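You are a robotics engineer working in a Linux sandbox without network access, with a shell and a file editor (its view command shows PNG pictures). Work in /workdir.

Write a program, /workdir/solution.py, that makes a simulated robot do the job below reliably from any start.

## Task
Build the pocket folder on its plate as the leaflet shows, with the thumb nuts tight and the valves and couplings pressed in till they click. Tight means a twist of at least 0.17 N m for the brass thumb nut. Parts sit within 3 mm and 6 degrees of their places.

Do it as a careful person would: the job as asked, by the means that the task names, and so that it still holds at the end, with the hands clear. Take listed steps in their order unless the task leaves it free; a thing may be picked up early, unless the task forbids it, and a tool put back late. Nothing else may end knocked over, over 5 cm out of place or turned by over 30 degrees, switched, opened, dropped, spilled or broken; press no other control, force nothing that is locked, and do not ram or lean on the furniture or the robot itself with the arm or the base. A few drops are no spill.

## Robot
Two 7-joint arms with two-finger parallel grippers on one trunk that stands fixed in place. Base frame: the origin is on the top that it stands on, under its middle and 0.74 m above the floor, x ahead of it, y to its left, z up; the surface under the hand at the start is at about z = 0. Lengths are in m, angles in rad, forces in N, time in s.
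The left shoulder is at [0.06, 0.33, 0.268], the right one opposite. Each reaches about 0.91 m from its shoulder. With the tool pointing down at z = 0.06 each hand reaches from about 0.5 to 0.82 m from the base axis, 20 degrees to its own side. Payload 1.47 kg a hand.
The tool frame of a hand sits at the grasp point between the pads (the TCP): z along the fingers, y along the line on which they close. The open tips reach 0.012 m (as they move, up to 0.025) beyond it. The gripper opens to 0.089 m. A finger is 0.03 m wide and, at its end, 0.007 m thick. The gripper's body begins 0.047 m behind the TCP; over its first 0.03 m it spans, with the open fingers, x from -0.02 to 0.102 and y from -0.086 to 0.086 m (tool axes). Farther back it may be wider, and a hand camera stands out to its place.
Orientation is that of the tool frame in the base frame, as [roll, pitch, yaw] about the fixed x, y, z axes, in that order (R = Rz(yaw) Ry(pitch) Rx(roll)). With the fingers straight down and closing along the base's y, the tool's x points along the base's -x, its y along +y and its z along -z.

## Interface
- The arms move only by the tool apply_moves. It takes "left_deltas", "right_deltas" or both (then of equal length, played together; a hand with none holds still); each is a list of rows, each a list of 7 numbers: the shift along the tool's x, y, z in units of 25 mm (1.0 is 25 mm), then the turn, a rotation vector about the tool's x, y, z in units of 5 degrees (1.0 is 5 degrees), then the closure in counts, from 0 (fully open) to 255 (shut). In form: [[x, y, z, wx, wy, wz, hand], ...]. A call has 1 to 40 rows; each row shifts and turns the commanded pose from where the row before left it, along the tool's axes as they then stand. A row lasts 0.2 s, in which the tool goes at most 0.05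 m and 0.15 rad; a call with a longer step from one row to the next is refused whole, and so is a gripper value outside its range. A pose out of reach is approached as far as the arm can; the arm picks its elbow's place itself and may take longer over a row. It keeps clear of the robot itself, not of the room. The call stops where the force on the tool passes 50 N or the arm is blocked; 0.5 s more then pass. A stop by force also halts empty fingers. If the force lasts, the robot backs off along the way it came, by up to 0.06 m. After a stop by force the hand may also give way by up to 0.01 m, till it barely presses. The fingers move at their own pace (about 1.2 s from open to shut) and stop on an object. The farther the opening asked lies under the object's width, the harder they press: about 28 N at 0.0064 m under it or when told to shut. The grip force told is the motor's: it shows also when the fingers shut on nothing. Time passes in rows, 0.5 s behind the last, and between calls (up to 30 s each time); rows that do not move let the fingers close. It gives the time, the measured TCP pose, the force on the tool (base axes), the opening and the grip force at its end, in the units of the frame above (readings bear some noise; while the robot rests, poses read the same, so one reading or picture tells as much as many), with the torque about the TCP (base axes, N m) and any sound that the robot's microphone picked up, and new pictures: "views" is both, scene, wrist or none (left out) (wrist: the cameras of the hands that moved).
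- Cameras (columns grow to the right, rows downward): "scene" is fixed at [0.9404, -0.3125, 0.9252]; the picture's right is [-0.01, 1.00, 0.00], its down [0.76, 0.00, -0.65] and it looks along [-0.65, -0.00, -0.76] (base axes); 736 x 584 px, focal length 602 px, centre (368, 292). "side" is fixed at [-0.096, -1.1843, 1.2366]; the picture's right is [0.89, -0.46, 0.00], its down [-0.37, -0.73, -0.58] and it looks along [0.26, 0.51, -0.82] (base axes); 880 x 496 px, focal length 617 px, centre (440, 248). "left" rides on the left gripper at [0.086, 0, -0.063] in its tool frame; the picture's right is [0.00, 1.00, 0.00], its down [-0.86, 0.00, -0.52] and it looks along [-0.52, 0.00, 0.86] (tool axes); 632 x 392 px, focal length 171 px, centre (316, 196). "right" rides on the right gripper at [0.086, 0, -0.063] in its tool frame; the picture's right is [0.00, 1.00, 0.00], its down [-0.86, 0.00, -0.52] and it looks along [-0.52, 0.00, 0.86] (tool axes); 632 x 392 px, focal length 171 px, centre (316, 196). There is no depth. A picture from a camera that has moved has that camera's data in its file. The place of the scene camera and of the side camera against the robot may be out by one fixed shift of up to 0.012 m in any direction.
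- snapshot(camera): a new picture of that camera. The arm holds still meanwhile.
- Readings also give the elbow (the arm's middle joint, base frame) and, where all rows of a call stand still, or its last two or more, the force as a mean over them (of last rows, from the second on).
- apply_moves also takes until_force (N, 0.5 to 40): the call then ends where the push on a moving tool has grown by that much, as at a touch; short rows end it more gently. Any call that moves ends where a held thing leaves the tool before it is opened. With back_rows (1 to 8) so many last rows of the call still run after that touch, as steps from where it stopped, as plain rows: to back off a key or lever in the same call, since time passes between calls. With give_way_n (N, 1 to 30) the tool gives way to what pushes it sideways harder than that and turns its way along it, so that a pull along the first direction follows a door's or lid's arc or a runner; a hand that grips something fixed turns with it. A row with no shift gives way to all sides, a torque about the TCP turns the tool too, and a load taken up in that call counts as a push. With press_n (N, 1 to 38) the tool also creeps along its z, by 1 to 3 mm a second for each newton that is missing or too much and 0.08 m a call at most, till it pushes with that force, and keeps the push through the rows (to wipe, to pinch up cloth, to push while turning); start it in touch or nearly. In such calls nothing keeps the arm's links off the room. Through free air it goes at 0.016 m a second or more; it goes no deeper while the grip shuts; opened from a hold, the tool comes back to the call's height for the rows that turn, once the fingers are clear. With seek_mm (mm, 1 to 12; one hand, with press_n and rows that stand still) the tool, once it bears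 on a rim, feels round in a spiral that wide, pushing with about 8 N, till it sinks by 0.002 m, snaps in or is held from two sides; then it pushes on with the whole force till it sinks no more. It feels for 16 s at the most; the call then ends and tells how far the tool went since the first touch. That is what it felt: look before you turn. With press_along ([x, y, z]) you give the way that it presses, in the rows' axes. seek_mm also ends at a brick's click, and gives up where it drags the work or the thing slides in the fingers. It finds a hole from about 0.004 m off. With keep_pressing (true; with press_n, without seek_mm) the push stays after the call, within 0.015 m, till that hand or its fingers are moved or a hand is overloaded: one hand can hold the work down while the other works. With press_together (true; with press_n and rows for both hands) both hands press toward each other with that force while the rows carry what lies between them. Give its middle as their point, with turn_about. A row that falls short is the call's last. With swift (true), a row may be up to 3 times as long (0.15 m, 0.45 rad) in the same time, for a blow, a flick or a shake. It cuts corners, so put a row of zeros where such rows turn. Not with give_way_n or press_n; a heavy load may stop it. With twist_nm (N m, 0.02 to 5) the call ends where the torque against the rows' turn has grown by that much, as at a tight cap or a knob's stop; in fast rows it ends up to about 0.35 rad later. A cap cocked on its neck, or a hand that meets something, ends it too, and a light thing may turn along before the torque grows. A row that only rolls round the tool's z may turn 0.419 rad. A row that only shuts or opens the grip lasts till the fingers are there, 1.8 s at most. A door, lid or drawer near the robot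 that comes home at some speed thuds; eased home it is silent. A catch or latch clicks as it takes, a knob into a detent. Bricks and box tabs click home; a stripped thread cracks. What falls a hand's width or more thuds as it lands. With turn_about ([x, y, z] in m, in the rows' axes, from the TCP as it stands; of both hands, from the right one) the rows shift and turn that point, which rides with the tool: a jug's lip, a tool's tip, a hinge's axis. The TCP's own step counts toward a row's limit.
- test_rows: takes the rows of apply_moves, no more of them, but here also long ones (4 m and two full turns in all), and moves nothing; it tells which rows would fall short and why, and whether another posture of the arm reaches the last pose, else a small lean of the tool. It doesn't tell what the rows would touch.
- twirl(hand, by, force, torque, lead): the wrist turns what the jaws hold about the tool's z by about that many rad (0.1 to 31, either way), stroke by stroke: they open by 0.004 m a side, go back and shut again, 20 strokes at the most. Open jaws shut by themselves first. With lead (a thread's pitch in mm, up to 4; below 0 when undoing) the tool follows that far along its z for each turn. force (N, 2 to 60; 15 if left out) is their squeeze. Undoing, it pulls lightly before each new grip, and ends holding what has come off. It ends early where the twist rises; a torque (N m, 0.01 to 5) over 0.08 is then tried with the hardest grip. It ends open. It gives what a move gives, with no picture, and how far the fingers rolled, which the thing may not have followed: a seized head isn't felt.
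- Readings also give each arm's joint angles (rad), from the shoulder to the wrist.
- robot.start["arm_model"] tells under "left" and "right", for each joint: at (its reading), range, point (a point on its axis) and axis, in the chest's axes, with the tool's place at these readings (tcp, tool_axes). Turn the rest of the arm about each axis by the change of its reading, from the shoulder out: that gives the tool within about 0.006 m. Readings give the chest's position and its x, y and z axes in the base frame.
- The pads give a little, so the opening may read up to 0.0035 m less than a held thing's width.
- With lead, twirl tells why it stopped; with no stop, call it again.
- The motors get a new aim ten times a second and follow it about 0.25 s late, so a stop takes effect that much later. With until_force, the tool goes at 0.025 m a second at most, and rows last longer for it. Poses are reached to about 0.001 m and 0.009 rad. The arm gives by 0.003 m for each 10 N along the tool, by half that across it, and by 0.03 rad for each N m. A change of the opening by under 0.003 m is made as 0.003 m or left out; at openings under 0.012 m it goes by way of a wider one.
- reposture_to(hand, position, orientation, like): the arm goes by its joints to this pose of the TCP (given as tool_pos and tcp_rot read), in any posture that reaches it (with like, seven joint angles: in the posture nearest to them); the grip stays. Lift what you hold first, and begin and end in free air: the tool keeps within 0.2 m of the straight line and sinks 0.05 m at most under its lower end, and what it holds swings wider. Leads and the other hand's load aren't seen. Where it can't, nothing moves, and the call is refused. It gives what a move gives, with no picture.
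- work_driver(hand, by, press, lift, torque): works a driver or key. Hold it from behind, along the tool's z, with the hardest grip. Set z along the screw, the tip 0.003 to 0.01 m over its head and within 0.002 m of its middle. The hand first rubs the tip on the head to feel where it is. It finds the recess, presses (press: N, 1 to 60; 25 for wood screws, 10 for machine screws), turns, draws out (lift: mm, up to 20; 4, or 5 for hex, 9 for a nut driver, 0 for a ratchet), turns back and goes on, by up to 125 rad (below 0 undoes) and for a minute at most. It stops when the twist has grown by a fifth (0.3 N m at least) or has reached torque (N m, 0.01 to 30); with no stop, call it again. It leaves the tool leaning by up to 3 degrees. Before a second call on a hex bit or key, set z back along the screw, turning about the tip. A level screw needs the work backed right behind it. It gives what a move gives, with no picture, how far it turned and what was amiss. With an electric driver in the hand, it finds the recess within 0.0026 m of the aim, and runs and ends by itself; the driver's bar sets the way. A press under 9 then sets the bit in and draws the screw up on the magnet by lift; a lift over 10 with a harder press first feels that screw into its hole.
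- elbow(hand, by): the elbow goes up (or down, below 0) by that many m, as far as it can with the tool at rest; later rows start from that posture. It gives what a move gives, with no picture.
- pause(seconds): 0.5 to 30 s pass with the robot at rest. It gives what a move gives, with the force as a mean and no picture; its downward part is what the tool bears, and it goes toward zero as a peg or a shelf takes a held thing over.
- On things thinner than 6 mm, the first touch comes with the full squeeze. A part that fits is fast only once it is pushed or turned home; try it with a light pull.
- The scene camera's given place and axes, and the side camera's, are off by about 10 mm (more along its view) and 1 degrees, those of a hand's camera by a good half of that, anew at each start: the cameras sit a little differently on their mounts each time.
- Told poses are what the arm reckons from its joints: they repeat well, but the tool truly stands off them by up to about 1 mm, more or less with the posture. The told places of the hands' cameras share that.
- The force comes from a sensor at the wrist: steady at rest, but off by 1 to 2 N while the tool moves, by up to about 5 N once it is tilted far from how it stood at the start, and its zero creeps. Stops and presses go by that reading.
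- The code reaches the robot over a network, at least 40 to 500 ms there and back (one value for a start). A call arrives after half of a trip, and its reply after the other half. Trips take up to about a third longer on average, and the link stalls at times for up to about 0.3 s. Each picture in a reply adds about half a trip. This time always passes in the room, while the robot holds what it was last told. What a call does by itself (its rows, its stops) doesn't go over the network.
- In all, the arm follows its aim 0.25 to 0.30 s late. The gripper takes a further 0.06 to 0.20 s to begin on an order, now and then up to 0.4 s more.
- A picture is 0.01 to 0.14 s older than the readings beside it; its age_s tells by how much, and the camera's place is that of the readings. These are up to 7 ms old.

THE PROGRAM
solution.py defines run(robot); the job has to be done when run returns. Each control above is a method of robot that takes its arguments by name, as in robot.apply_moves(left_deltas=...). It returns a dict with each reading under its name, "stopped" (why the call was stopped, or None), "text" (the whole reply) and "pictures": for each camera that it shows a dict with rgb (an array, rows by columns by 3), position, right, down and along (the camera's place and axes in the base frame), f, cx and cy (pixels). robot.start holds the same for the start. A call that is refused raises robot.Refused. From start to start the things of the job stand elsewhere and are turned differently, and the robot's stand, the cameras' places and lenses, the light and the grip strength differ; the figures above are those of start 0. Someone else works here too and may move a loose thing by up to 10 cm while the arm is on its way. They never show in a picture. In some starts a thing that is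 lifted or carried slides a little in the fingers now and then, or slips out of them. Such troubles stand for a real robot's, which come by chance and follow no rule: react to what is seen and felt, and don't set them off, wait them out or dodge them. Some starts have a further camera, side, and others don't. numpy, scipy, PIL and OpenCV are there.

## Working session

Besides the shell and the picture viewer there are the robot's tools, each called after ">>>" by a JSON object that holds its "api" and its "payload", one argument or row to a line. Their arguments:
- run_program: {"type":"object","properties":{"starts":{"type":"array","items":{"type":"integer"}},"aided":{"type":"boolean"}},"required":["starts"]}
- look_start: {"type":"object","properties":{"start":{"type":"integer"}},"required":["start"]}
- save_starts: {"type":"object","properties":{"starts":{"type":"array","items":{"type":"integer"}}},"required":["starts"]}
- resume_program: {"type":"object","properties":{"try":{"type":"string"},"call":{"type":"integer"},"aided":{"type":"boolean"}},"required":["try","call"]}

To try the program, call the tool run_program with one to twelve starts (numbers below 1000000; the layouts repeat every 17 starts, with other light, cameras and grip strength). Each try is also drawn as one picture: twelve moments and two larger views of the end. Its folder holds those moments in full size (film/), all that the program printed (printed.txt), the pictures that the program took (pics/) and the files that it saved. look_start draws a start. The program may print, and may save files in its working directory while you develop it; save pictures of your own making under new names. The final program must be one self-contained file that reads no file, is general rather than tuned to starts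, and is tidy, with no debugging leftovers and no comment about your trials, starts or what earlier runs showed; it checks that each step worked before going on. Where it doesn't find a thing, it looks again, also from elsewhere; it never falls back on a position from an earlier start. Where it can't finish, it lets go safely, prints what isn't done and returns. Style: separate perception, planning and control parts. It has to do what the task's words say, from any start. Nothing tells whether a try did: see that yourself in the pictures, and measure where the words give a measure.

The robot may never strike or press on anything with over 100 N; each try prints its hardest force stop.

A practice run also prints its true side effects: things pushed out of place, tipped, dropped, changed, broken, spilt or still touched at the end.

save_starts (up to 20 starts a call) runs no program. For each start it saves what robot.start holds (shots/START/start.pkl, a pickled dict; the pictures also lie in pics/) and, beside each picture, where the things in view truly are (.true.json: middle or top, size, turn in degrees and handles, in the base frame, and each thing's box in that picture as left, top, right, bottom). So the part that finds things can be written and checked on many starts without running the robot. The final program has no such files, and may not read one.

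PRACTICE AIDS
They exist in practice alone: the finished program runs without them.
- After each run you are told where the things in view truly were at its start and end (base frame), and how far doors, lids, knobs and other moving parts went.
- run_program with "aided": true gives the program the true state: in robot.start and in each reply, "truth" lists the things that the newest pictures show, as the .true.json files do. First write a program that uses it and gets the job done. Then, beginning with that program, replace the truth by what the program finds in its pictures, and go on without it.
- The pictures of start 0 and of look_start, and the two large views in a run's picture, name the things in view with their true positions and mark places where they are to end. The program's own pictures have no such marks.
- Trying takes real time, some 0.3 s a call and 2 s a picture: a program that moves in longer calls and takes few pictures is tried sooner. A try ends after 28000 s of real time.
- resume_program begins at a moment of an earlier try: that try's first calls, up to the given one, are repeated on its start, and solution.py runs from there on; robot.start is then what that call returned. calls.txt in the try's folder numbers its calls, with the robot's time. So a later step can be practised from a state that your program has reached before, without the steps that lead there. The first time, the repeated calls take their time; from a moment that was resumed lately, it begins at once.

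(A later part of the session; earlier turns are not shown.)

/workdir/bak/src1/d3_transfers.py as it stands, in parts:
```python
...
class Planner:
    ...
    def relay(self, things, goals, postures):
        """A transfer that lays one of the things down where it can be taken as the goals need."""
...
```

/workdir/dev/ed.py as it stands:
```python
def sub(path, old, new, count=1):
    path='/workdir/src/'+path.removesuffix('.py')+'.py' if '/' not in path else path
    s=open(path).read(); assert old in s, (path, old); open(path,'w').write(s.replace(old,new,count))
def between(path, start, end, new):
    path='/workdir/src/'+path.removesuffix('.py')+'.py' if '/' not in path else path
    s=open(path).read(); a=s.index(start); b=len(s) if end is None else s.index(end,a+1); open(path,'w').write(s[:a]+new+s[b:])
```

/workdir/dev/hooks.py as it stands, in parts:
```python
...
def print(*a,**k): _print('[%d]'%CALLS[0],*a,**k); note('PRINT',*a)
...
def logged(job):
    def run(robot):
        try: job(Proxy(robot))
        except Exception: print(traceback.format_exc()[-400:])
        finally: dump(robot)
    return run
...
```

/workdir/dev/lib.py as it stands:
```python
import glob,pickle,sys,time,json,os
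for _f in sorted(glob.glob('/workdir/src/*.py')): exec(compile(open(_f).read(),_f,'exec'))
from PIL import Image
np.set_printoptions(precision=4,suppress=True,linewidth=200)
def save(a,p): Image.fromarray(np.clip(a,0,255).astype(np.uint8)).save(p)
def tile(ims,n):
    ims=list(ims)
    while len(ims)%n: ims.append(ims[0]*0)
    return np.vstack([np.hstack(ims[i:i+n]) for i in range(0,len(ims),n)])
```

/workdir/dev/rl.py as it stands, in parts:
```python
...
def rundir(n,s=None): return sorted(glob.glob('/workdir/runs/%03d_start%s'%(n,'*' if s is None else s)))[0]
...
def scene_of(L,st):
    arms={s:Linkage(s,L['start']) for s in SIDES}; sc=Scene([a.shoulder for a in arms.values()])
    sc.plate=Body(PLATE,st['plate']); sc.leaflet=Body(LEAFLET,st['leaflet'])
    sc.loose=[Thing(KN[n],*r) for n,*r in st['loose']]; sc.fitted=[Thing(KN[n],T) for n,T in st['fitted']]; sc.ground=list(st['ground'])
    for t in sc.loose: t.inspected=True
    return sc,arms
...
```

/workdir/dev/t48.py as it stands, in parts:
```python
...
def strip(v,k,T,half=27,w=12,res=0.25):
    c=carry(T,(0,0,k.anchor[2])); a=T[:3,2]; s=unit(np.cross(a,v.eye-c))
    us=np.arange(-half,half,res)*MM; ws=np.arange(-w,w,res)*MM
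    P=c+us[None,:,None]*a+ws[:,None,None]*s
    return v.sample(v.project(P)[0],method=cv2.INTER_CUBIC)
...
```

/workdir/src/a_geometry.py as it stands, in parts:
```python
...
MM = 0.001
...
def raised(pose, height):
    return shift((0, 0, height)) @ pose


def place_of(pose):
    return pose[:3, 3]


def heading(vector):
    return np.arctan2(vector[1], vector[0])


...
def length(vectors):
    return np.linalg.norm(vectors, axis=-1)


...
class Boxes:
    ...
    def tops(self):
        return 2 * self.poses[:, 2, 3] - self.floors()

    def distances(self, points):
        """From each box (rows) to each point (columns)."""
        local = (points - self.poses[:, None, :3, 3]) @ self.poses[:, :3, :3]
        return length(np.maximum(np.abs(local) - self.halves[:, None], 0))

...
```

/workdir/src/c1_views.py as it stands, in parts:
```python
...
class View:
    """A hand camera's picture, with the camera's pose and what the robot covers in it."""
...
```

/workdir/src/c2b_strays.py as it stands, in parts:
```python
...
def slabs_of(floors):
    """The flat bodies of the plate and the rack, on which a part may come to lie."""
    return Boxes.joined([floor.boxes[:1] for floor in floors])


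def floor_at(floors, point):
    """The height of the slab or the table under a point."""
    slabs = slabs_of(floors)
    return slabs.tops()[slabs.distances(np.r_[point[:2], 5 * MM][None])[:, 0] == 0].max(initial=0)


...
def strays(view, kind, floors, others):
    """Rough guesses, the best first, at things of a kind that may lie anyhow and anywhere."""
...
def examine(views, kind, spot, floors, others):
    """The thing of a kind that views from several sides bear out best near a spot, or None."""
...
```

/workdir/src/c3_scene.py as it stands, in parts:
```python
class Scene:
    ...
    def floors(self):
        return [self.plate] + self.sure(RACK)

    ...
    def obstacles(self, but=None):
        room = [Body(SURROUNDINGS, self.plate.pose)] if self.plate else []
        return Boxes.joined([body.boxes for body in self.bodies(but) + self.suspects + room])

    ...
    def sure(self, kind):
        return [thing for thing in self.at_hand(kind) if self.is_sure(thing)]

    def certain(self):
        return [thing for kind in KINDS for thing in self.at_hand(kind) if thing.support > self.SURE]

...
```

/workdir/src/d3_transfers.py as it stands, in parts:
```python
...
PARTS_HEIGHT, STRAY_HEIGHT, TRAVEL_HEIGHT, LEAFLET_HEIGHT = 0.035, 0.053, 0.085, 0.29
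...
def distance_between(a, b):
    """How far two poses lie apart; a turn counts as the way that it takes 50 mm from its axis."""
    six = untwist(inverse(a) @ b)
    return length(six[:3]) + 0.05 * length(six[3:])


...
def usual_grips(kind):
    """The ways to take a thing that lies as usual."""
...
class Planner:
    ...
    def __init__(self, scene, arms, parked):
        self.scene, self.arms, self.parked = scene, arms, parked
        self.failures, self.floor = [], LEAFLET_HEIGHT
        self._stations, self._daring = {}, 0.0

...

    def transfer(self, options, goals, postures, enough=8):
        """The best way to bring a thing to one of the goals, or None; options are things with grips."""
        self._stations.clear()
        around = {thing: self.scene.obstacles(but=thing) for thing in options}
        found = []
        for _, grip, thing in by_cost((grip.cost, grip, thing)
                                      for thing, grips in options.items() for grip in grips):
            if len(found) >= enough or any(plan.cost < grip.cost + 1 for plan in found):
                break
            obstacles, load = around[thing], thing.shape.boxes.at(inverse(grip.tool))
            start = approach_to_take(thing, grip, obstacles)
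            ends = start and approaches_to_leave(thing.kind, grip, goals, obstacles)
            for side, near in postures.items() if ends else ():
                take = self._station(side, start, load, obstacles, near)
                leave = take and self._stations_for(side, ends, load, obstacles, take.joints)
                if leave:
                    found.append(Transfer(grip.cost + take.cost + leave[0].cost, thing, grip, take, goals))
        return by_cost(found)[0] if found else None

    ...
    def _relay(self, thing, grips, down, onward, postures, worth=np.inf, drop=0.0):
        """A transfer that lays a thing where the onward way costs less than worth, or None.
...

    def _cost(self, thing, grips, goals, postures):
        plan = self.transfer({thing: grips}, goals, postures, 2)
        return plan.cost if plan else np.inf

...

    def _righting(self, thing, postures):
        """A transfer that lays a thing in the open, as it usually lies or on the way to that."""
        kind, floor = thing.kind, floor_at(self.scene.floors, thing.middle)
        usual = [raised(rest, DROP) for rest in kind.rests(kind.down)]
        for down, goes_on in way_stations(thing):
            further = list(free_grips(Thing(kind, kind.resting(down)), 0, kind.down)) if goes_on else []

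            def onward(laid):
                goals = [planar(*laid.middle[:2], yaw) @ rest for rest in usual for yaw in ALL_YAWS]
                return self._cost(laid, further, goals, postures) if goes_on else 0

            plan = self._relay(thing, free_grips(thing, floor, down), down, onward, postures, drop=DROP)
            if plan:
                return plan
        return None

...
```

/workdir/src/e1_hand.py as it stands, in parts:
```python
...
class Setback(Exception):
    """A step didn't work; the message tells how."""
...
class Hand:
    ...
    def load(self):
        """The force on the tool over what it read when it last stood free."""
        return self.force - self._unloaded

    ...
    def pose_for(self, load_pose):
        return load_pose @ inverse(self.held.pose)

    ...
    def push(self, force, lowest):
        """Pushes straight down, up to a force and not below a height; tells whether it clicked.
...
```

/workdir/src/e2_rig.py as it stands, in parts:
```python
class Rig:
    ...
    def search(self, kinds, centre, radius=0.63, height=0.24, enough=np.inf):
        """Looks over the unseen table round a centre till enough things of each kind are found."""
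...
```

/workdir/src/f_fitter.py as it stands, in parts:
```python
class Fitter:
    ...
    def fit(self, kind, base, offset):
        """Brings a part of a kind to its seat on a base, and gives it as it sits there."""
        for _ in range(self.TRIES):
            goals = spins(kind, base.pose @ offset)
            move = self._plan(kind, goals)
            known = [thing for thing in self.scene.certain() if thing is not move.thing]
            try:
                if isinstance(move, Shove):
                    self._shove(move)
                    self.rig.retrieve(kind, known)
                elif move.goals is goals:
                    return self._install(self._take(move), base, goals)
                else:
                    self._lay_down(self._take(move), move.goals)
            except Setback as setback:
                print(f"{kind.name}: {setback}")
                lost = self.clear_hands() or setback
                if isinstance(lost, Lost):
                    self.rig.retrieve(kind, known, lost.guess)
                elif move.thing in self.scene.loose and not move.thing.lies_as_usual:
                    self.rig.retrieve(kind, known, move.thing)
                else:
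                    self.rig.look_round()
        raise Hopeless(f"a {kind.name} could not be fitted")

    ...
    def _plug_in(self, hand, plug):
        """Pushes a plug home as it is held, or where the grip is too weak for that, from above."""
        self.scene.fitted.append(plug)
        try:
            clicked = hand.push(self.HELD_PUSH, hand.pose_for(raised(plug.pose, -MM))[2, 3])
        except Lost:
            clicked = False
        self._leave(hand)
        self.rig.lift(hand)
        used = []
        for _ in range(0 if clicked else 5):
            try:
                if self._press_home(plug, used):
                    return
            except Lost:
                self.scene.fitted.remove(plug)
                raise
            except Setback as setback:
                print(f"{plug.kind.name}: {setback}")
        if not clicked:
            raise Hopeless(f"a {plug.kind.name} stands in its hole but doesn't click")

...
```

```bash
cd /workdir && cat src/d2_paths.py; cat dev/p3.py; cat > dev/t51.py <<'EOF'
exec(open('/workdir/dev/rl.py').read())
L=pickle.load(open(rundir(39,94)+'/log.pkl','rb'))
for r in L['views']:
    if r['call']>185:
        for n,T,*x in r['state']['loose']:
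            if 'green' in n: print(r['call'],np.round(T[:3,3],3),round(heading(T[:3,2])/DEG),end=' | ')
EOF
python dev/t51.py
```

```text
class Workspace:
    """Tells how much room an arm has among the things, the robot itself and the room.

    Daring is taken off the margins toward the other arm and the collars, which the robot guards itself.
    """

    LIMIT = 0.03
    SELF_MARGIN = 0.012
    LINK_MARGIN = 0.02
    SHY_IN_TRAVEL, SHY_AT_WORK = 0.02, 0.007
    BEHIND = -0.55

    def __init__(self, arm, other_balls, obstacles, floor, opening, load=None, daring=0.0):
        self.arm, self.obstacles, self.floor = arm, obstacles, floor
        self.other_balls, self.load, self.daring = other_balls, load, daring
        self.gripper = gripper(opening).boxes
        self.tool = Boxes.joined([self.gripper] + ([load] if load else []))
        x, y, _ = arm.shoulder
        self.collars = np.vstack([COLLAR_BALLS + (x, side * y, 0, 0) for side in (1, -1)])

    def tool_room(self, poses):
        """The gap between the gripper with its load and the things or the floor set for it."""
        boxes = self.tool.at(poses)
        gaps = np.minimum(boxes.gaps(self.obstacles, self.LIMIT), boxes.floors() - self.floor)
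        return gaps.reshape(-1, len(self.tool.poses)).min(1)

    @staticmethod
    def _gaps(boxes, tools, centres, radii):
        """The gaps between boxes on the tool and balls, by box, pose of the tool and ball."""
        local = (centres - tools[:, None, :3, 3]) @ tools[:, :3, :3]
        return boxes.distances(local.reshape(-1, 3)).reshape(-1, *local.shape[:2]) - radii

    def _collar_room(self, tools):
        gaps = self._gaps(self.gripper, tools, self.collars[:, :3], self.collars[:, 3])
        gaps[FINGER_BOXES:] += self.daring
        return gaps.min((0, 2))

    def arm_room(self, joints, shy=SHY_IN_TRAVEL):
        """What is left of the margins round the links; the other arm gets so much more of one."""
        balls = np.vstack([MAST_BALLS, self.other_balls + (0, 0, 0, shy - self.daring)])
        frames = self.arm.frames(joints)
        centres, radii = self.arm.balls(frames), self.arm.radii
        a, b = BALL_PAIRS
        own = (length(centres[:, a] - centres[:, b]) - radii[a] - radii[b]).min(1)
        outer, outer_radii = centres[:, BALL_LINK > 1], radii[BALL_LINK > 1]
        others = (length(outer[:, :, None] - balls[:, :3]) - balls[:, 3]).min(2)
        near = np.concatenate([centres[:, BALL_LINK < 5],
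                               np.zeros((len(frames), 1, 1)) + balls[:, :3]], 1)
        tool = self._gaps(self.tool, frames[:, -1], near, np.r_[radii[BALL_LINK < 5], balls[:, 3]])
        things = np.minimum(outer[..., 0] - self.BEHIND, outer[..., 2])
        tall = self.obstacles[self.obstacles.halves.max(1) > 0.02]
        things = np.minimum(things, tall.distances(outer.reshape(-1, 3))
                            .min(0, initial=1).reshape(things.shape))
        robot = np.min([own, (others - outer_radii).min(1), tool.min((0, 2)),
                        self._collar_room(frames[:, -1])], 0)
        return np.minimum(robot - self.SELF_MARGIN,
                          (things - outer_radii).min(1) - self.LINK_MARGIN)

    def postures(self, pose, near, shy=SHY_IN_TRAVEL):
        """Yields free postures at a pose as (cost, joints), the best first and no two alike."""
        joints = self.arm.solve(pose)
        costs = strain(joints) + 0.2 * joint_distance(joints, near)
        rooms = np.full(len(joints), np.nan)
        while costs.min(initial=np.inf) < np.inf:
            best = costs.argmin()
            if np.isnan(rooms[best]):
                batch = np.argsort(np.where(np.isnan(rooms), costs, np.inf))[:24]
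                batch = batch[np.isnan(rooms[batch]) & (costs[batch] < np.inf)]
                rooms[batch] = self.arm_room(joints[batch], shy)
                costs[batch] += np.where(rooms[batch] > 0, cramp(rooms[batch]), np.inf)
            else:
                yield costs[best], joints[best]
                costs[joint_distance(joints, joints[best]) < 0.35] = np.inf


def joint_distance(a, b):
    return length((a - b) * (1, 1, 0.8, 0.8, 0.6, 0.6, 0.3))


def cramp(room):
    return 50 * np.maximum(0.025 - room, 0)


def strain(joints):
    """How awkward postures are: near the joints' ends, with a low elbow or a twisted or flipped wrist."""
    spare = np.minimum(joints - JOINT_LOW, JOINT_HIGH - joints)
    return (3 * np.maximum(0.45 - spare, 0).sum(-1) + 0.25 * np.abs(joints[..., 4])
            + 0.1 * np.abs(joints[..., 2]) + np.maximum(np.abs(joints[..., [2, 4]]) - 1.6, 0).sum(-1)
            + 2 * np.maximum(np.abs(joints[..., 1]) - 0.9, 0)
            + 2 * np.maximum(0.35 - np.abs(np.sin(joints[..., 5])), 0)
            + 1.5 * (joints[..., 5] < 0) + 6 * np.maximum(joints[..., 3] - 2.85, 0))


class PathPlanner:
    """Finds ways through joint space that keep clear of everything."""

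    TOOL_MARGIN = 0.015

    def __init__(self, space, start, goal):
        self.space, self.start, self.goal = space, start, goal
        ends = np.array([start, goal])
        self.arm_margin = min(0.01, space.arm_room(ends).min() - 0.002)
        self.tool_margin = min(self.TOOL_MARGIN,
                               space.tool_room(space.arm.tool(ends)).min() - 0.002)

    def _clear(self, joints):
        """Which postures keep the margins, with the hand low and not pointing up."""
        tools = self.space.arm.tool(joints)
        clear = (tools[:, 2, 2] < 0.4) & (tools[:, 2, 3] < 0.7)
        for check in (lambda: self.space.tool_room(tools[clear]) >= self.tool_margin,
                      lambda: self.space.arm_room(joints[clear]) >= self.arm_margin):
            if clear.any():
                clear[clear] = check()
        return clear

    def _free(self, a, b):
        line = np.linspace(a, b, int(joint_distance(a, b) / 0.04) + 2)
        return self._clear(line[::6]).all() and self._clear(line).all()

    def _waypoints(self, seed, count=120):
        """Postures near the straight way, and easy ones all round with the hand pointing down."""
        random = np.random.default_rng(seed)
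        between = self.start + random.uniform(-0.1, 1.1, (2 * count, 1)) * (self.goal - self.start)
        near, easy = between[:count], between[count:]
        near += random.normal(size=near.shape) * random.uniform(0.05, 0.5, (count, 1))
        easy[:, :5] = np.c_[easy[:, 0], np.zeros((count, 4))] \
            + random.uniform((-1, -1.2, -0.4, 1.3, -0.4), (1, 0.5, 0.4, 2.8, 0.4), (count, 5))
        easy[:, 5] = np.pi - easy[:, 1] - easy[:, 3] + random.uniform(-0.7, 0.4, count)
        points = np.clip(between, JOINT_LOW + 0.15, JOINT_HIGH - 0.15)
        return points[self._clear(points)]

    def plan(self, patience, variant=0, trail=()):
        """The postures to go through, ending with the goal, or None.

        Variants take detours.  The trail leads back the way the arm came, and is taken gladly.
        """
        if not variant and self._free(self.start, self.goal):
            return self._in_pieces([self.start, self.goal])
        points = np.vstack([self.start, self.goal, *trail, self._waypoints(variant)])
        places = self.space.arm.tool(points)[:, :3, 3]
        costs = joint_distance(points[:, None], points) + 2 * length(places[:, None] - places) + 0.3
        back = [0, *range(2, 2 + len(trail))]
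        costs[back[1:], back[:-1]] = costs[back[:-1], back[1:]] = 0.05
        costs[0, 1] = costs[1, 0] = 0
        free = set()
        for _ in range(patience):
            onward = dijkstra(costs, indices=1, return_predecessors=True)[1]
            path = [0]
            while path[-1] > -1 and path[-1] != 1:
                path.append(onward[path[-1]])
            if path[-1] != 1:
                return None
            for a, b in reversed(list(zip(path, path[1:]))):
                if (a, b) not in free and not self._free(points[a], points[b]):
                    costs[a, b] = costs[b, a] = 0
                    break
                free.add((a, b))
            else:
                return self._in_pieces(points[path])
        return None

    def _in_pieces(self, path):
        """Cuts a path into pieces in which the tool goes nearly straight and doesn't sink."""
        pieces = []
        for a, b in zip(path, path[1:]):
            places = self.space.arm.tool(np.linspace(a, b, 12))[:, :3, 3]
            along = unit(places[-1] - places[0])
            aside = length(np.cross(places - places[0], along)).max()
            overshoot = length(places - (places[0] + places[-1]) / 2).max() \
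                - length(places[-1] - places[0]) / 2
            sink = min(places[0, 2], places[-1, 2]) - places[:, 2].min()
            if max(aside, overshoot) > 0.13 or sink > 0.03:
                pieces += self._in_pieces([a, (a + b) / 2, b])
            else:
                pieces.append(b)
        return pieces


def arm_balls(arm, joints):
    """An arm with its gripper as rows of centre and radius."""
    frames = arm.frames(joints)
    hand = np.array([(0, 0, -0.14, 0.06), (0, 0, -0.07, 0.09), (0, 0, -0.01, 0.065),
                     (0.08, 0, -0.1, 0.06)])
    return np.r_[np.c_[arm.balls(frames)[0], arm.radii],
                 np.c_[carry(frames[0, -1], hand[:, :3]), hand[:, 3]]]
# offline planning over surveyed worlds
exec(open('/workdir/dev/rl.py').read())
def tdesc(p): return 'None' if not p else '%s c%.1f tilt%.0f op%.0f at %s'%(p.station.side,p.cost,np.degrees(np.arcsin(p.station.approach.pose[2,0])),(p.station.approach.opening-(p.grip.width if hasattr(p,'grip') else 0))/MM,np.round(p.thing.middle,3))
ORDER_=[(TEMPLATE,None,TEMPLATE_SEAT)]+[(k,None,s) for k,s in zip((LONG_BAR,SHORT_BAR,SHORT_BAR,LONG_BAR),BAR_SEATS)]+[(CYLINDER,None,s) for s in CYLINDER_SEATS]+[(NUT,5+i,NUT_SEAT) for i in range(4)]+[(VALVE,5+i,VALVE_SEAT) for i in range(4)]+[(MANIFOLD,None,MANIFOLD_SEAT),(RED_COUPLING,17,RED_SEAT),(GREEN_COUPLING,17,GREEN_SEAT)]
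def world(d):
    L=pickle.load(open(d+'/log.pkl','rb')); sts=[v['state'] for v in L['views'] if '_take' in v['tag']]; sc,arms=scene_of(L,sts[0] if sts else L['end'])
    pl=Planner(sc,arms,{s:np.array([0,0,0,1.5,0,1.5,0.]) for s in SIDES}); pl.choose_parking(); pl.floor=PARTS_HEIGHT; return sc,pl
def relocate(pl,p):
    kind=p.thing.kind; pl.scene.loose.remove(p.thing)
    for lee in (0,DROP,2*DROP):
        st=pl.placings(p.station.side,Thing(kind,inverse(p.grip.tool)),p.grip.width,[raised(g,lee) for g in p.goals],p.station.joints)
        if st: break
    t=Thing(kind,unspun(kind,st[0].approach.pose@inverse(p.grip.tool)))
    if t.lean<65*DEG: t.pose=planar(*t.middle[:2],heading(t.pose[:3,1])-np.pi/2)@kind.resting(kind.down)
    p.thing.pose=raised(t.pose,-t.floor); pl.scene.loose.append(p.thing)
if __name__=='__main__':
  for d in sys.argv[1:]:
    sc,pl=world(d); post=dict(pl.parked); T0=time.time(); k=d[-2:]; rel=0
    for kind,base,seat in ORDER_:
        S=(sc.plate if base is None else sc.fitted[base]).pose@seat; goals=spins(kind,S); t=time.time(); txt=''; p=None
        things=sc.sure(kind)
        if not things: txt='missing'
        else:
            for _ in range(4):
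                p=pl.next_move(things,goals,post)
                if isinstance(p,Shove):
                    txt+='SHOVE %s %s -> '%(tdesc(p),np.round(p.way,3)); p.thing.pose=shift(p.way)@p.thing.pose; continue
                if not p or p.goals is goals: break
                rel+=1; txt+='RELAY '+tdesc(p)+' dare %.0f -> '%(pl._daring*1000); relocate(pl,p)
            if p: txt+=tdesc(p); sc.loose.remove(p.thing); post=dict(pl.parked); post[p.station.side]=p.station.joints
            else: txt+='NO PLAN '+str([np.round(t_.middle,3) for t_ in things]); sc.loose.remove(things[0])
        sc.fitted.append(Thing(kind,S))
        if kind is NUT:
            o=pl.turnings(sc.fitted[-1],post)
            if not o or o[0][1]<0.7: txt+=' NO GOOD TURN '+str([(s.side,round(s.cost,1),r) for s,r in o[:2]])
        if os.environ.get('V') or 'NO' in txt or (p and p.cost>8) or time.time()-t>20: print(k,kind.name,txt,'%.1fs'%(time.time()-t),flush=True)
    print(k,'relays',rel,'total %.0f'%(time.time()-T0),flush=True)
196 [0.05  0.157 0.009] 180 | 209 [0.05  0.157 0.009] 180 | 222 [0.05  0.16  0.009] 180 | 227 [0.05  0.16  0.009] 179 | 240 [0.05  0.16  0.009] 180 | 245 [0.051 0.16  0.009] -180 | 258 [0.05  0.16  0.009] 180 | 263 [0.05  0.16  0.009] -180 | 276 [0.05  0.16  0.009] 180 | 281 [0.051 0.16  0.009] 179 | 294 [0.05  0.16  0.009] 180 | 299 [0.051 0.16  0.009] -180 | 312 [0.05  0.16  0.009] 180 | 317 [0.05  0.16  0.009] -180 | 330 [0.05  0.16  0.009] 180 | 335 [0.05  0.16  0.009] -180 | 348 [0.05  0.16  0.009] 180 | 353 [0.05  0.16  0.009] 180 | 366 [0.05  0.16  0.009] 180 | 371 [0.051 0.16  0.009] 180 | 384 [0.05  0.16  0.009] 180 | 389 [0.05  0.16  0.009] -180 | 402 [0.05  0.16  0.009] 180 | 407 [0.05  0.16  0.009] 180 | 420 [0.05  0.16  0.009] 180 | 
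```

```bash
cd /workdir && cat > dev/t52.py <<'EOF'
import re,glob,numpy as np
rows=[]
for f in sorted(glob.glob('/workdir/runs/0[2-9]*/log.txt')):
    if int(f.split('/')[-2][:3])<26: continue
    L=open(f).read().split('\n'); pos=None
    for i,l in enumerate(L):
        m=re.search(r'\[\s*(-?[\d.]+)\s+(-?[\d.]+)\s+(-?[\d.]+)\s*\] F',l)
        if m: pos=np.array(m.groups(),float); call=l.split()[0]; w=float(re.search(r' w ([\d.]+)',l).group(1))
        if '# _find_hole True' in l:
            off=np.array(re.search(r'off \[(.*)\]',l).group(1).split(),float); p0=pos; F=0; j=i+1; p=p0
            while 'push<_plug_in' in L[j]:
                p=np.array(re.search(r'\[\s*(-?[\d.]+)\s+(-?[\d.]+)\s+(-?[\d.]+)\s*\] F',L[j]).groups(),float); j+=1
            nxt=' '.join(x.strip()[:40] for x in L[j:j+40] if 'PRINT' in x)[:60]
            rows.append((np.hypot(*(p-p0)[:2]),f.split('/')[-2],call,w,np.hypot(*off[:2]),off[2],off[2]+p[2]-p0[2],L[j].strip()[2:12],nxt))
rows.sort(reverse=True); print(len(rows))
for r in rows[:14]: print('drift %.1f %s %s w%.4f off %.1f h %.1f -> %.1f %s %s'%r)
print(np.percentile([r[4] for r in rows],[50,90,95,98,100]))
print(np.percentile([r[6] for r in rows if 'False' in r[7]],[0,10,50,90,100]), sum('False' in r[7] for r in rows))
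EOF
python dev/t52.py
```

```text
112
drift 6.5 039_start95 188 w0.0177 off 4.9 h 8.7 -> 0.7 push False PRINT green coupling: it doesn't stand i
drift 2.4 029_start46 314 w0.0177 off 1.5 h 9.9 -> -0.7 push False PRINT red coupling: it doesn't stand in 
drift 2.4 039_start95 313 w0.0179 off 1.2 h 8.7 -> -1.8 push False PRINT green coupling: it doesn't stand i
drift 1.9 031_start73 1232 w0.0176 off 0.8 h 8.1 -> -1.4 push False PRINT fitted 11, clock 2412 cpu 349 real
drift 1.5 037_start98 816 w0.0140 off 0.9 h 7.2 -> -0.4 push True  
drift 1.4 029_start45 220 w0.0177 off 0.2 h 9.3 -> -0.8 push False 
drift 1.3 037_start95 975 w0.0140 off 1.3 h 5.7 -> -1.7 push False 
drift 1.2 032_start90 956 w0.0135 off 0.4 h 6.2 -> 0.4 push True  PRINT valve: it has been laid down and m
drift 1.2 032_start87 968 w0.0136 off 0.2 h 7.4 -> -1.6 push False 
drift 1.1 029_start47 181 w0.0140 off 0.3 h 8.5 -> -0.7 push False 
drift 1.1 037_start101 970 w0.0182 off 0.6 h 8.4 -> -2.1 push False 
drift 1.0 031_start78 1434 w0.0177 off 0.3 h 5.0 -> -1.4 push True  PRINT green coupling: the green coupling
drift 1.0 029_start53 251 w0.0179 off 0.4 h 8.5 -> -1.8 push False 
drift 1.0 029_start45 142 w0.0139 off 0.8 h 7.6 -> -2.1 push True  
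[0.4736068  1.29529964 1.54323698 1.8987969  4.9010203 ]
[-2.5 -1.8 -0.8  3.9  8. ] 54
```

```bash
cd /workdir && cat > /tmp/e.py <<'EOF'
exec(open('/workdir/dev/ed.py').read())
sub('c2b_strays','"""The flat bodies of the plate and the rack, on which a part may come to lie."""','"""The flat bodies of the plate, the rack and the fitted manifold, on which a part may come to lie."""')
sub('c2b_strays','''    return slabs.tops()[slabs.distances(np.r_[point[:2], 5 * MM][None])[:, 0] == 0].max(initial=0)
''','''    levels = point * (1, 1, 0) + slabs.poses[:, :3, 3] * Z
    return slabs.tops()[slabs.distances(levels).diagonal() == 0].max(initial=0)
''')
sub('c3_scene','return [self.plate] + self.sure(RACK)','return [self.plate] + self.sure(RACK) + [thing for thing in self.fitted if thing.kind is MANIFOLD]')
sub('d3_transfers','''    def transfer(self, options, goals, postures, enough=8):
        """The best way to bring a thing to one of the goals, or None; options are things with grips."""
        self._stations.clear()
        around = {thing: self.scene.obstacles(but=thing) for thing in options}
''','''    def transfer(self, options, goals, postures, enough=8, original=None):
        """The best way to bring a thing to one of the goals, or None.

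        The options are things with their grips; an imagined thing takes the place of its original.
        """
        self._stations.clear()
        around = {thing: self.scene.obstacles(but=original or thing) for thing in options}
''')
between('d3_transfers','    def _cost(self','    def _righting','''    def _cost(self, laid, original, grips, goals, postures):
        plan = self.transfer({laid: grips}, goals, postures, 2, original)
        return plan.cost if plan else np.inf

    def _onward(self, things, goals, postures):
        """For things that lie about as usual the straight transfer, or else a relay."""
        straight = self.transfer({thing: usual_grips(thing.kind) for thing in things}, goals, postures)
        if straight and straight.cost < self.AWKWARD:
            return straight
        self.dead_ends += [thing.pose for thing in things]
        for thing in things:
            grips = usual_grips(thing.kind)

            def onward(laid):
                if min(distance_between(laid.pose, pose) for pose in self.dead_ends) < 0.012:
                    return np.inf
                return self._cost(laid, thing, grips, goals, postures)

            plan = self._relay(thing, grips, thing.kind.down, onward, postures,
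                               straight.cost - 1.5 if straight else np.inf)
            if plan:
                return plan
        return straight

''')
sub('d3_transfers','self._cost(laid, further, goals, postures)','self._cost(laid, thing, further, goals, postures)')
sub('d3_transfers','self.failures, self.floor = [], LEAFLET_HEIGHT','self.failures, self.dead_ends, self.floor = [], [], LEAFLET_HEIGHT')
sub('f_fitter','''as it sits there."""
''','''as it sits there."""
        self.planner.dead_ends.clear()
''')
sub('f_fitter','''        self.scene.fitted.append(plug)
        try:
            clicked = hand.push(self.HELD_PUSH, hand.pose_for(raised(plug.pose, -MM))[2, 3])
        except Lost:
            clicked = False
''','''        start = hand.pose
        try:
            clicked = hand.push(self.HELD_PUSH, hand.pose_for(raised(plug.pose, -MM))[2, 3])
        except Lost:
            clicked = False
        if hand.held and not clicked and length(place_of(hand.pose - start)[:2]) > 2.2 * MM:
            raise Setback("it gives way sideways instead of going in")
        self.scene.fitted.append(plug)
''')
EOF
python /tmp/e.py; grep -n "def usual_grips" -B2 -A14 src/d3_transfers.py; grep -n "def distances" -A8 src/a_geometry.py; cat > dev/t53.py <<'EOF'
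exec(open('/workdir/dev/rl.py').read())
L=pickle.load(open(rundir(39,95)+'/log.pkl','rb')); V=[]
for r in L['views']:
    if 333<r['call']<=366 or 540<r['call']<=553:
        r['picture']['rgb']=cv2.imdecode(r['picture']['rgb'],1)
        v=View(r['picture'],r['tool'],r['opening'],r['balls'],L['end']['corr'][r['side']]); v.r=r; V.append(v)
sc,arms=scene_of(L,V[0].r['state']); known=[t for t in sc.certain() if t.kind is not GREEN_COUPLING]
for v in V:
    print(v.r['call'],v.r['tag'][:30],[(round(t.evidence,2),np.round(t.middle,3)) for t in strays(v,GREEN_COUPLING,sc.floors,sc.fixtures+known)[:2]])
g=strays(V[0],GREEN_COUPLING,sc.floors,sc.fixtures+known)[0]
for end in (366,553):
    vs=[v for v in V if v.r['call']<=end][-3:]
    t=examine(vs,GREEN_COUPLING,g.middle,sc.floors,sc.fixtures+known); print(t.evidence,t.middle,t.down,t.floor)
EOF
OMP_NUM_THREADS=1 python dev/t53.py
```

```text
50-
51-@functools.lru_cache(maxsize=None)
52:def usual_grips(kind):
53-    """The ways to take a thing that lies as usual."""
54-    grips = []
55-    for site, sign, tilt in itertools.product(kind.sites, (1, -1), TILTS):
56-        point, width = np.multiply(site.point, MM), site.width * MM
57-        level = shift(point) @ level_axes(sign * np.array(site.axis), kind.down)
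58-        sunk = min(site.depth * MM + PAD_HALF * abs(np.sin(tilt)), site.deepest * MM,
59-                   carry(kind.resting(kind.down), point)[2] - 1.5 * MM)
60-        for share in (0, 0.5, -0.5, 1, -1) if site.reach > 5 else (0,):
61-            tool = level @ shift(share * site.reach * MM * X) @ turn(Y, tilt) \
62-                @ shift(-pad_point(tilt, sunk, tip_reach(width)))
63-            if not cuts(kind.shape, width + 2 * MM, tool):
64-                grips.append(Grip(site.cost + 2 * abs(tilt) + 0.6 * abs(share), tool, width))
65-    return grips
66-
149:    def distances(self, points):
150-        """From each box (rows) to each point (columns)."""
151-        local = (points - self.poses[:, None, :3, 3]) @ self.poses[:, :3, :3]
152-        return length(np.maximum(np.abs(local) - self.halves[:, None], 0))
153-
154-    def gaps(self, others, limit):
155-        """For each box the gap to the nearest of the others, below 0 where they cut."""
156-        gaps = np.full(len(self.poses), limit)
157-        centres, radii = self.poses[:, :3, 3], length(self.halves)
336 look<look_at<_stray_guesses [(np.float64(0.23), array([0.406, 0.08 , 0.045]))]
339 look<look_at<_stray_guesses []
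342 look<look_at<_stray_guesses []
346 look<look_at<_stray_guesses []
353 look<look_at<_stray_guesses [(np.float64(0.37), array([ 0.224, -0.26 ,  0.004])), (np.float64(0.31), array([ 0.231, -0.249,  0.009]))]
360 look<look_at<_examine [(np.float64(0.57), array([0.416, 0.089, 0.023]))]
363 look<look_at<_examine [(np.float64(0.44), array([0.405, 0.082, 0.042]))]
366 look<look_at<_examine []
541 look<look_at<_stray_guesses [(np.float64(0.48), array([0.433, 0.095, 0.015])), (np.float64(0.43), array([ 0.225, -0.26 ,  0.008]))]
547 look<look_at<_examine []
550 look<look_at<_examine [(np.float64(0.56), array([0.405, 0.079, 0.043]))]
553 look<look_at<_examine [(np.float64(0.37), array([0.406, 0.076, 0.042]))]
0.27469025998691027 [0.4063 0.0815 0.0447] [ 1.     -0.      0.0021] 0.035938729112425925
0.48894321090173987 [0.4061 0.0801 0.0449] [1.     0.     0.0001] 0.036178555974683474
```

```bash
cd /workdir && cat dev/lay.txt | tr '\n' ' '; for d in $(cat dev/lay.txt); do [ -f $d/log.pkl ] && echo $d; done > /tmp/ok.txt; wc -l /tmp/ok.txt; export OMP_NUM_THREADS=1; (python dev/p3.py $(awk 'NR%2==0' /tmp/ok.txt) > /tmp/a.txt 2>&1 &) ; timeout 560 python dev/p3.py $(awk 'NR%2==1' /tmp/ok.txt) > /tmp/b.txt 2>&1; cat /tmp/a.txt /tmp/b.txt
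```

```text
0 runs/022_start34 1 runs/018_start35 2 runs/029_start53 3 runs/030_start54 4 runs/030_start55 5 runs/030_start56 6 runs/021_start40 7 runs/030_start58 8 runs/030_start59 9 runs/029_start43 10 runs/030_start61 11 runs/029_start45 12 runs/030_start63 13 runs/029_start47 14 runs/029_start48 15 runs/030_start66 16 runs/023_start50 17 /tmp/ok.txt
35 relays 3 total 24
54 relays 3 total 25
56 relays 3 total 21
58 relays 4 total 28
43 relays 5 total 31
45 relays 5 total 34
47 relays 4 total 33
66 relays 4 total 22
34 relays 1 total 14
53 thumb nut left c8.2 tilt0 op12 at [0.086 0.189 0.007] 0.6s
53 relays 5 total 38
55 thumb nut left c8.1 tilt-0 op12 at [0.133 0.097 0.007] 0.5s
55 relays 4 total 29
40 relays 2 total 16
59 short bar left c8.2 tilt-0 op12 at [0.068 0.541 0.013] 0.4s
59 relays 4 total 31
61 relays 4 total 26
63 cylinder RELAY left c7.5 tilt58 op12 at [ 0.096 -0.     0.014] dare 7 -> left c0.9 tilt0 op12 at [0.373 0.656 0.015] 21.3s
63 relays 6 total 51
48 relays 6 total 45
50 relays 1 total 14
```

```bash
cd /workdir && cp -r src bak/src11 && cat > solution.py <<'EOF'
exec(open('/workdir/dev/hooks.py').read())
run=logged(run)
EOF
rm -rf runs/039_start95/pics
```

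```text
(no output)
```

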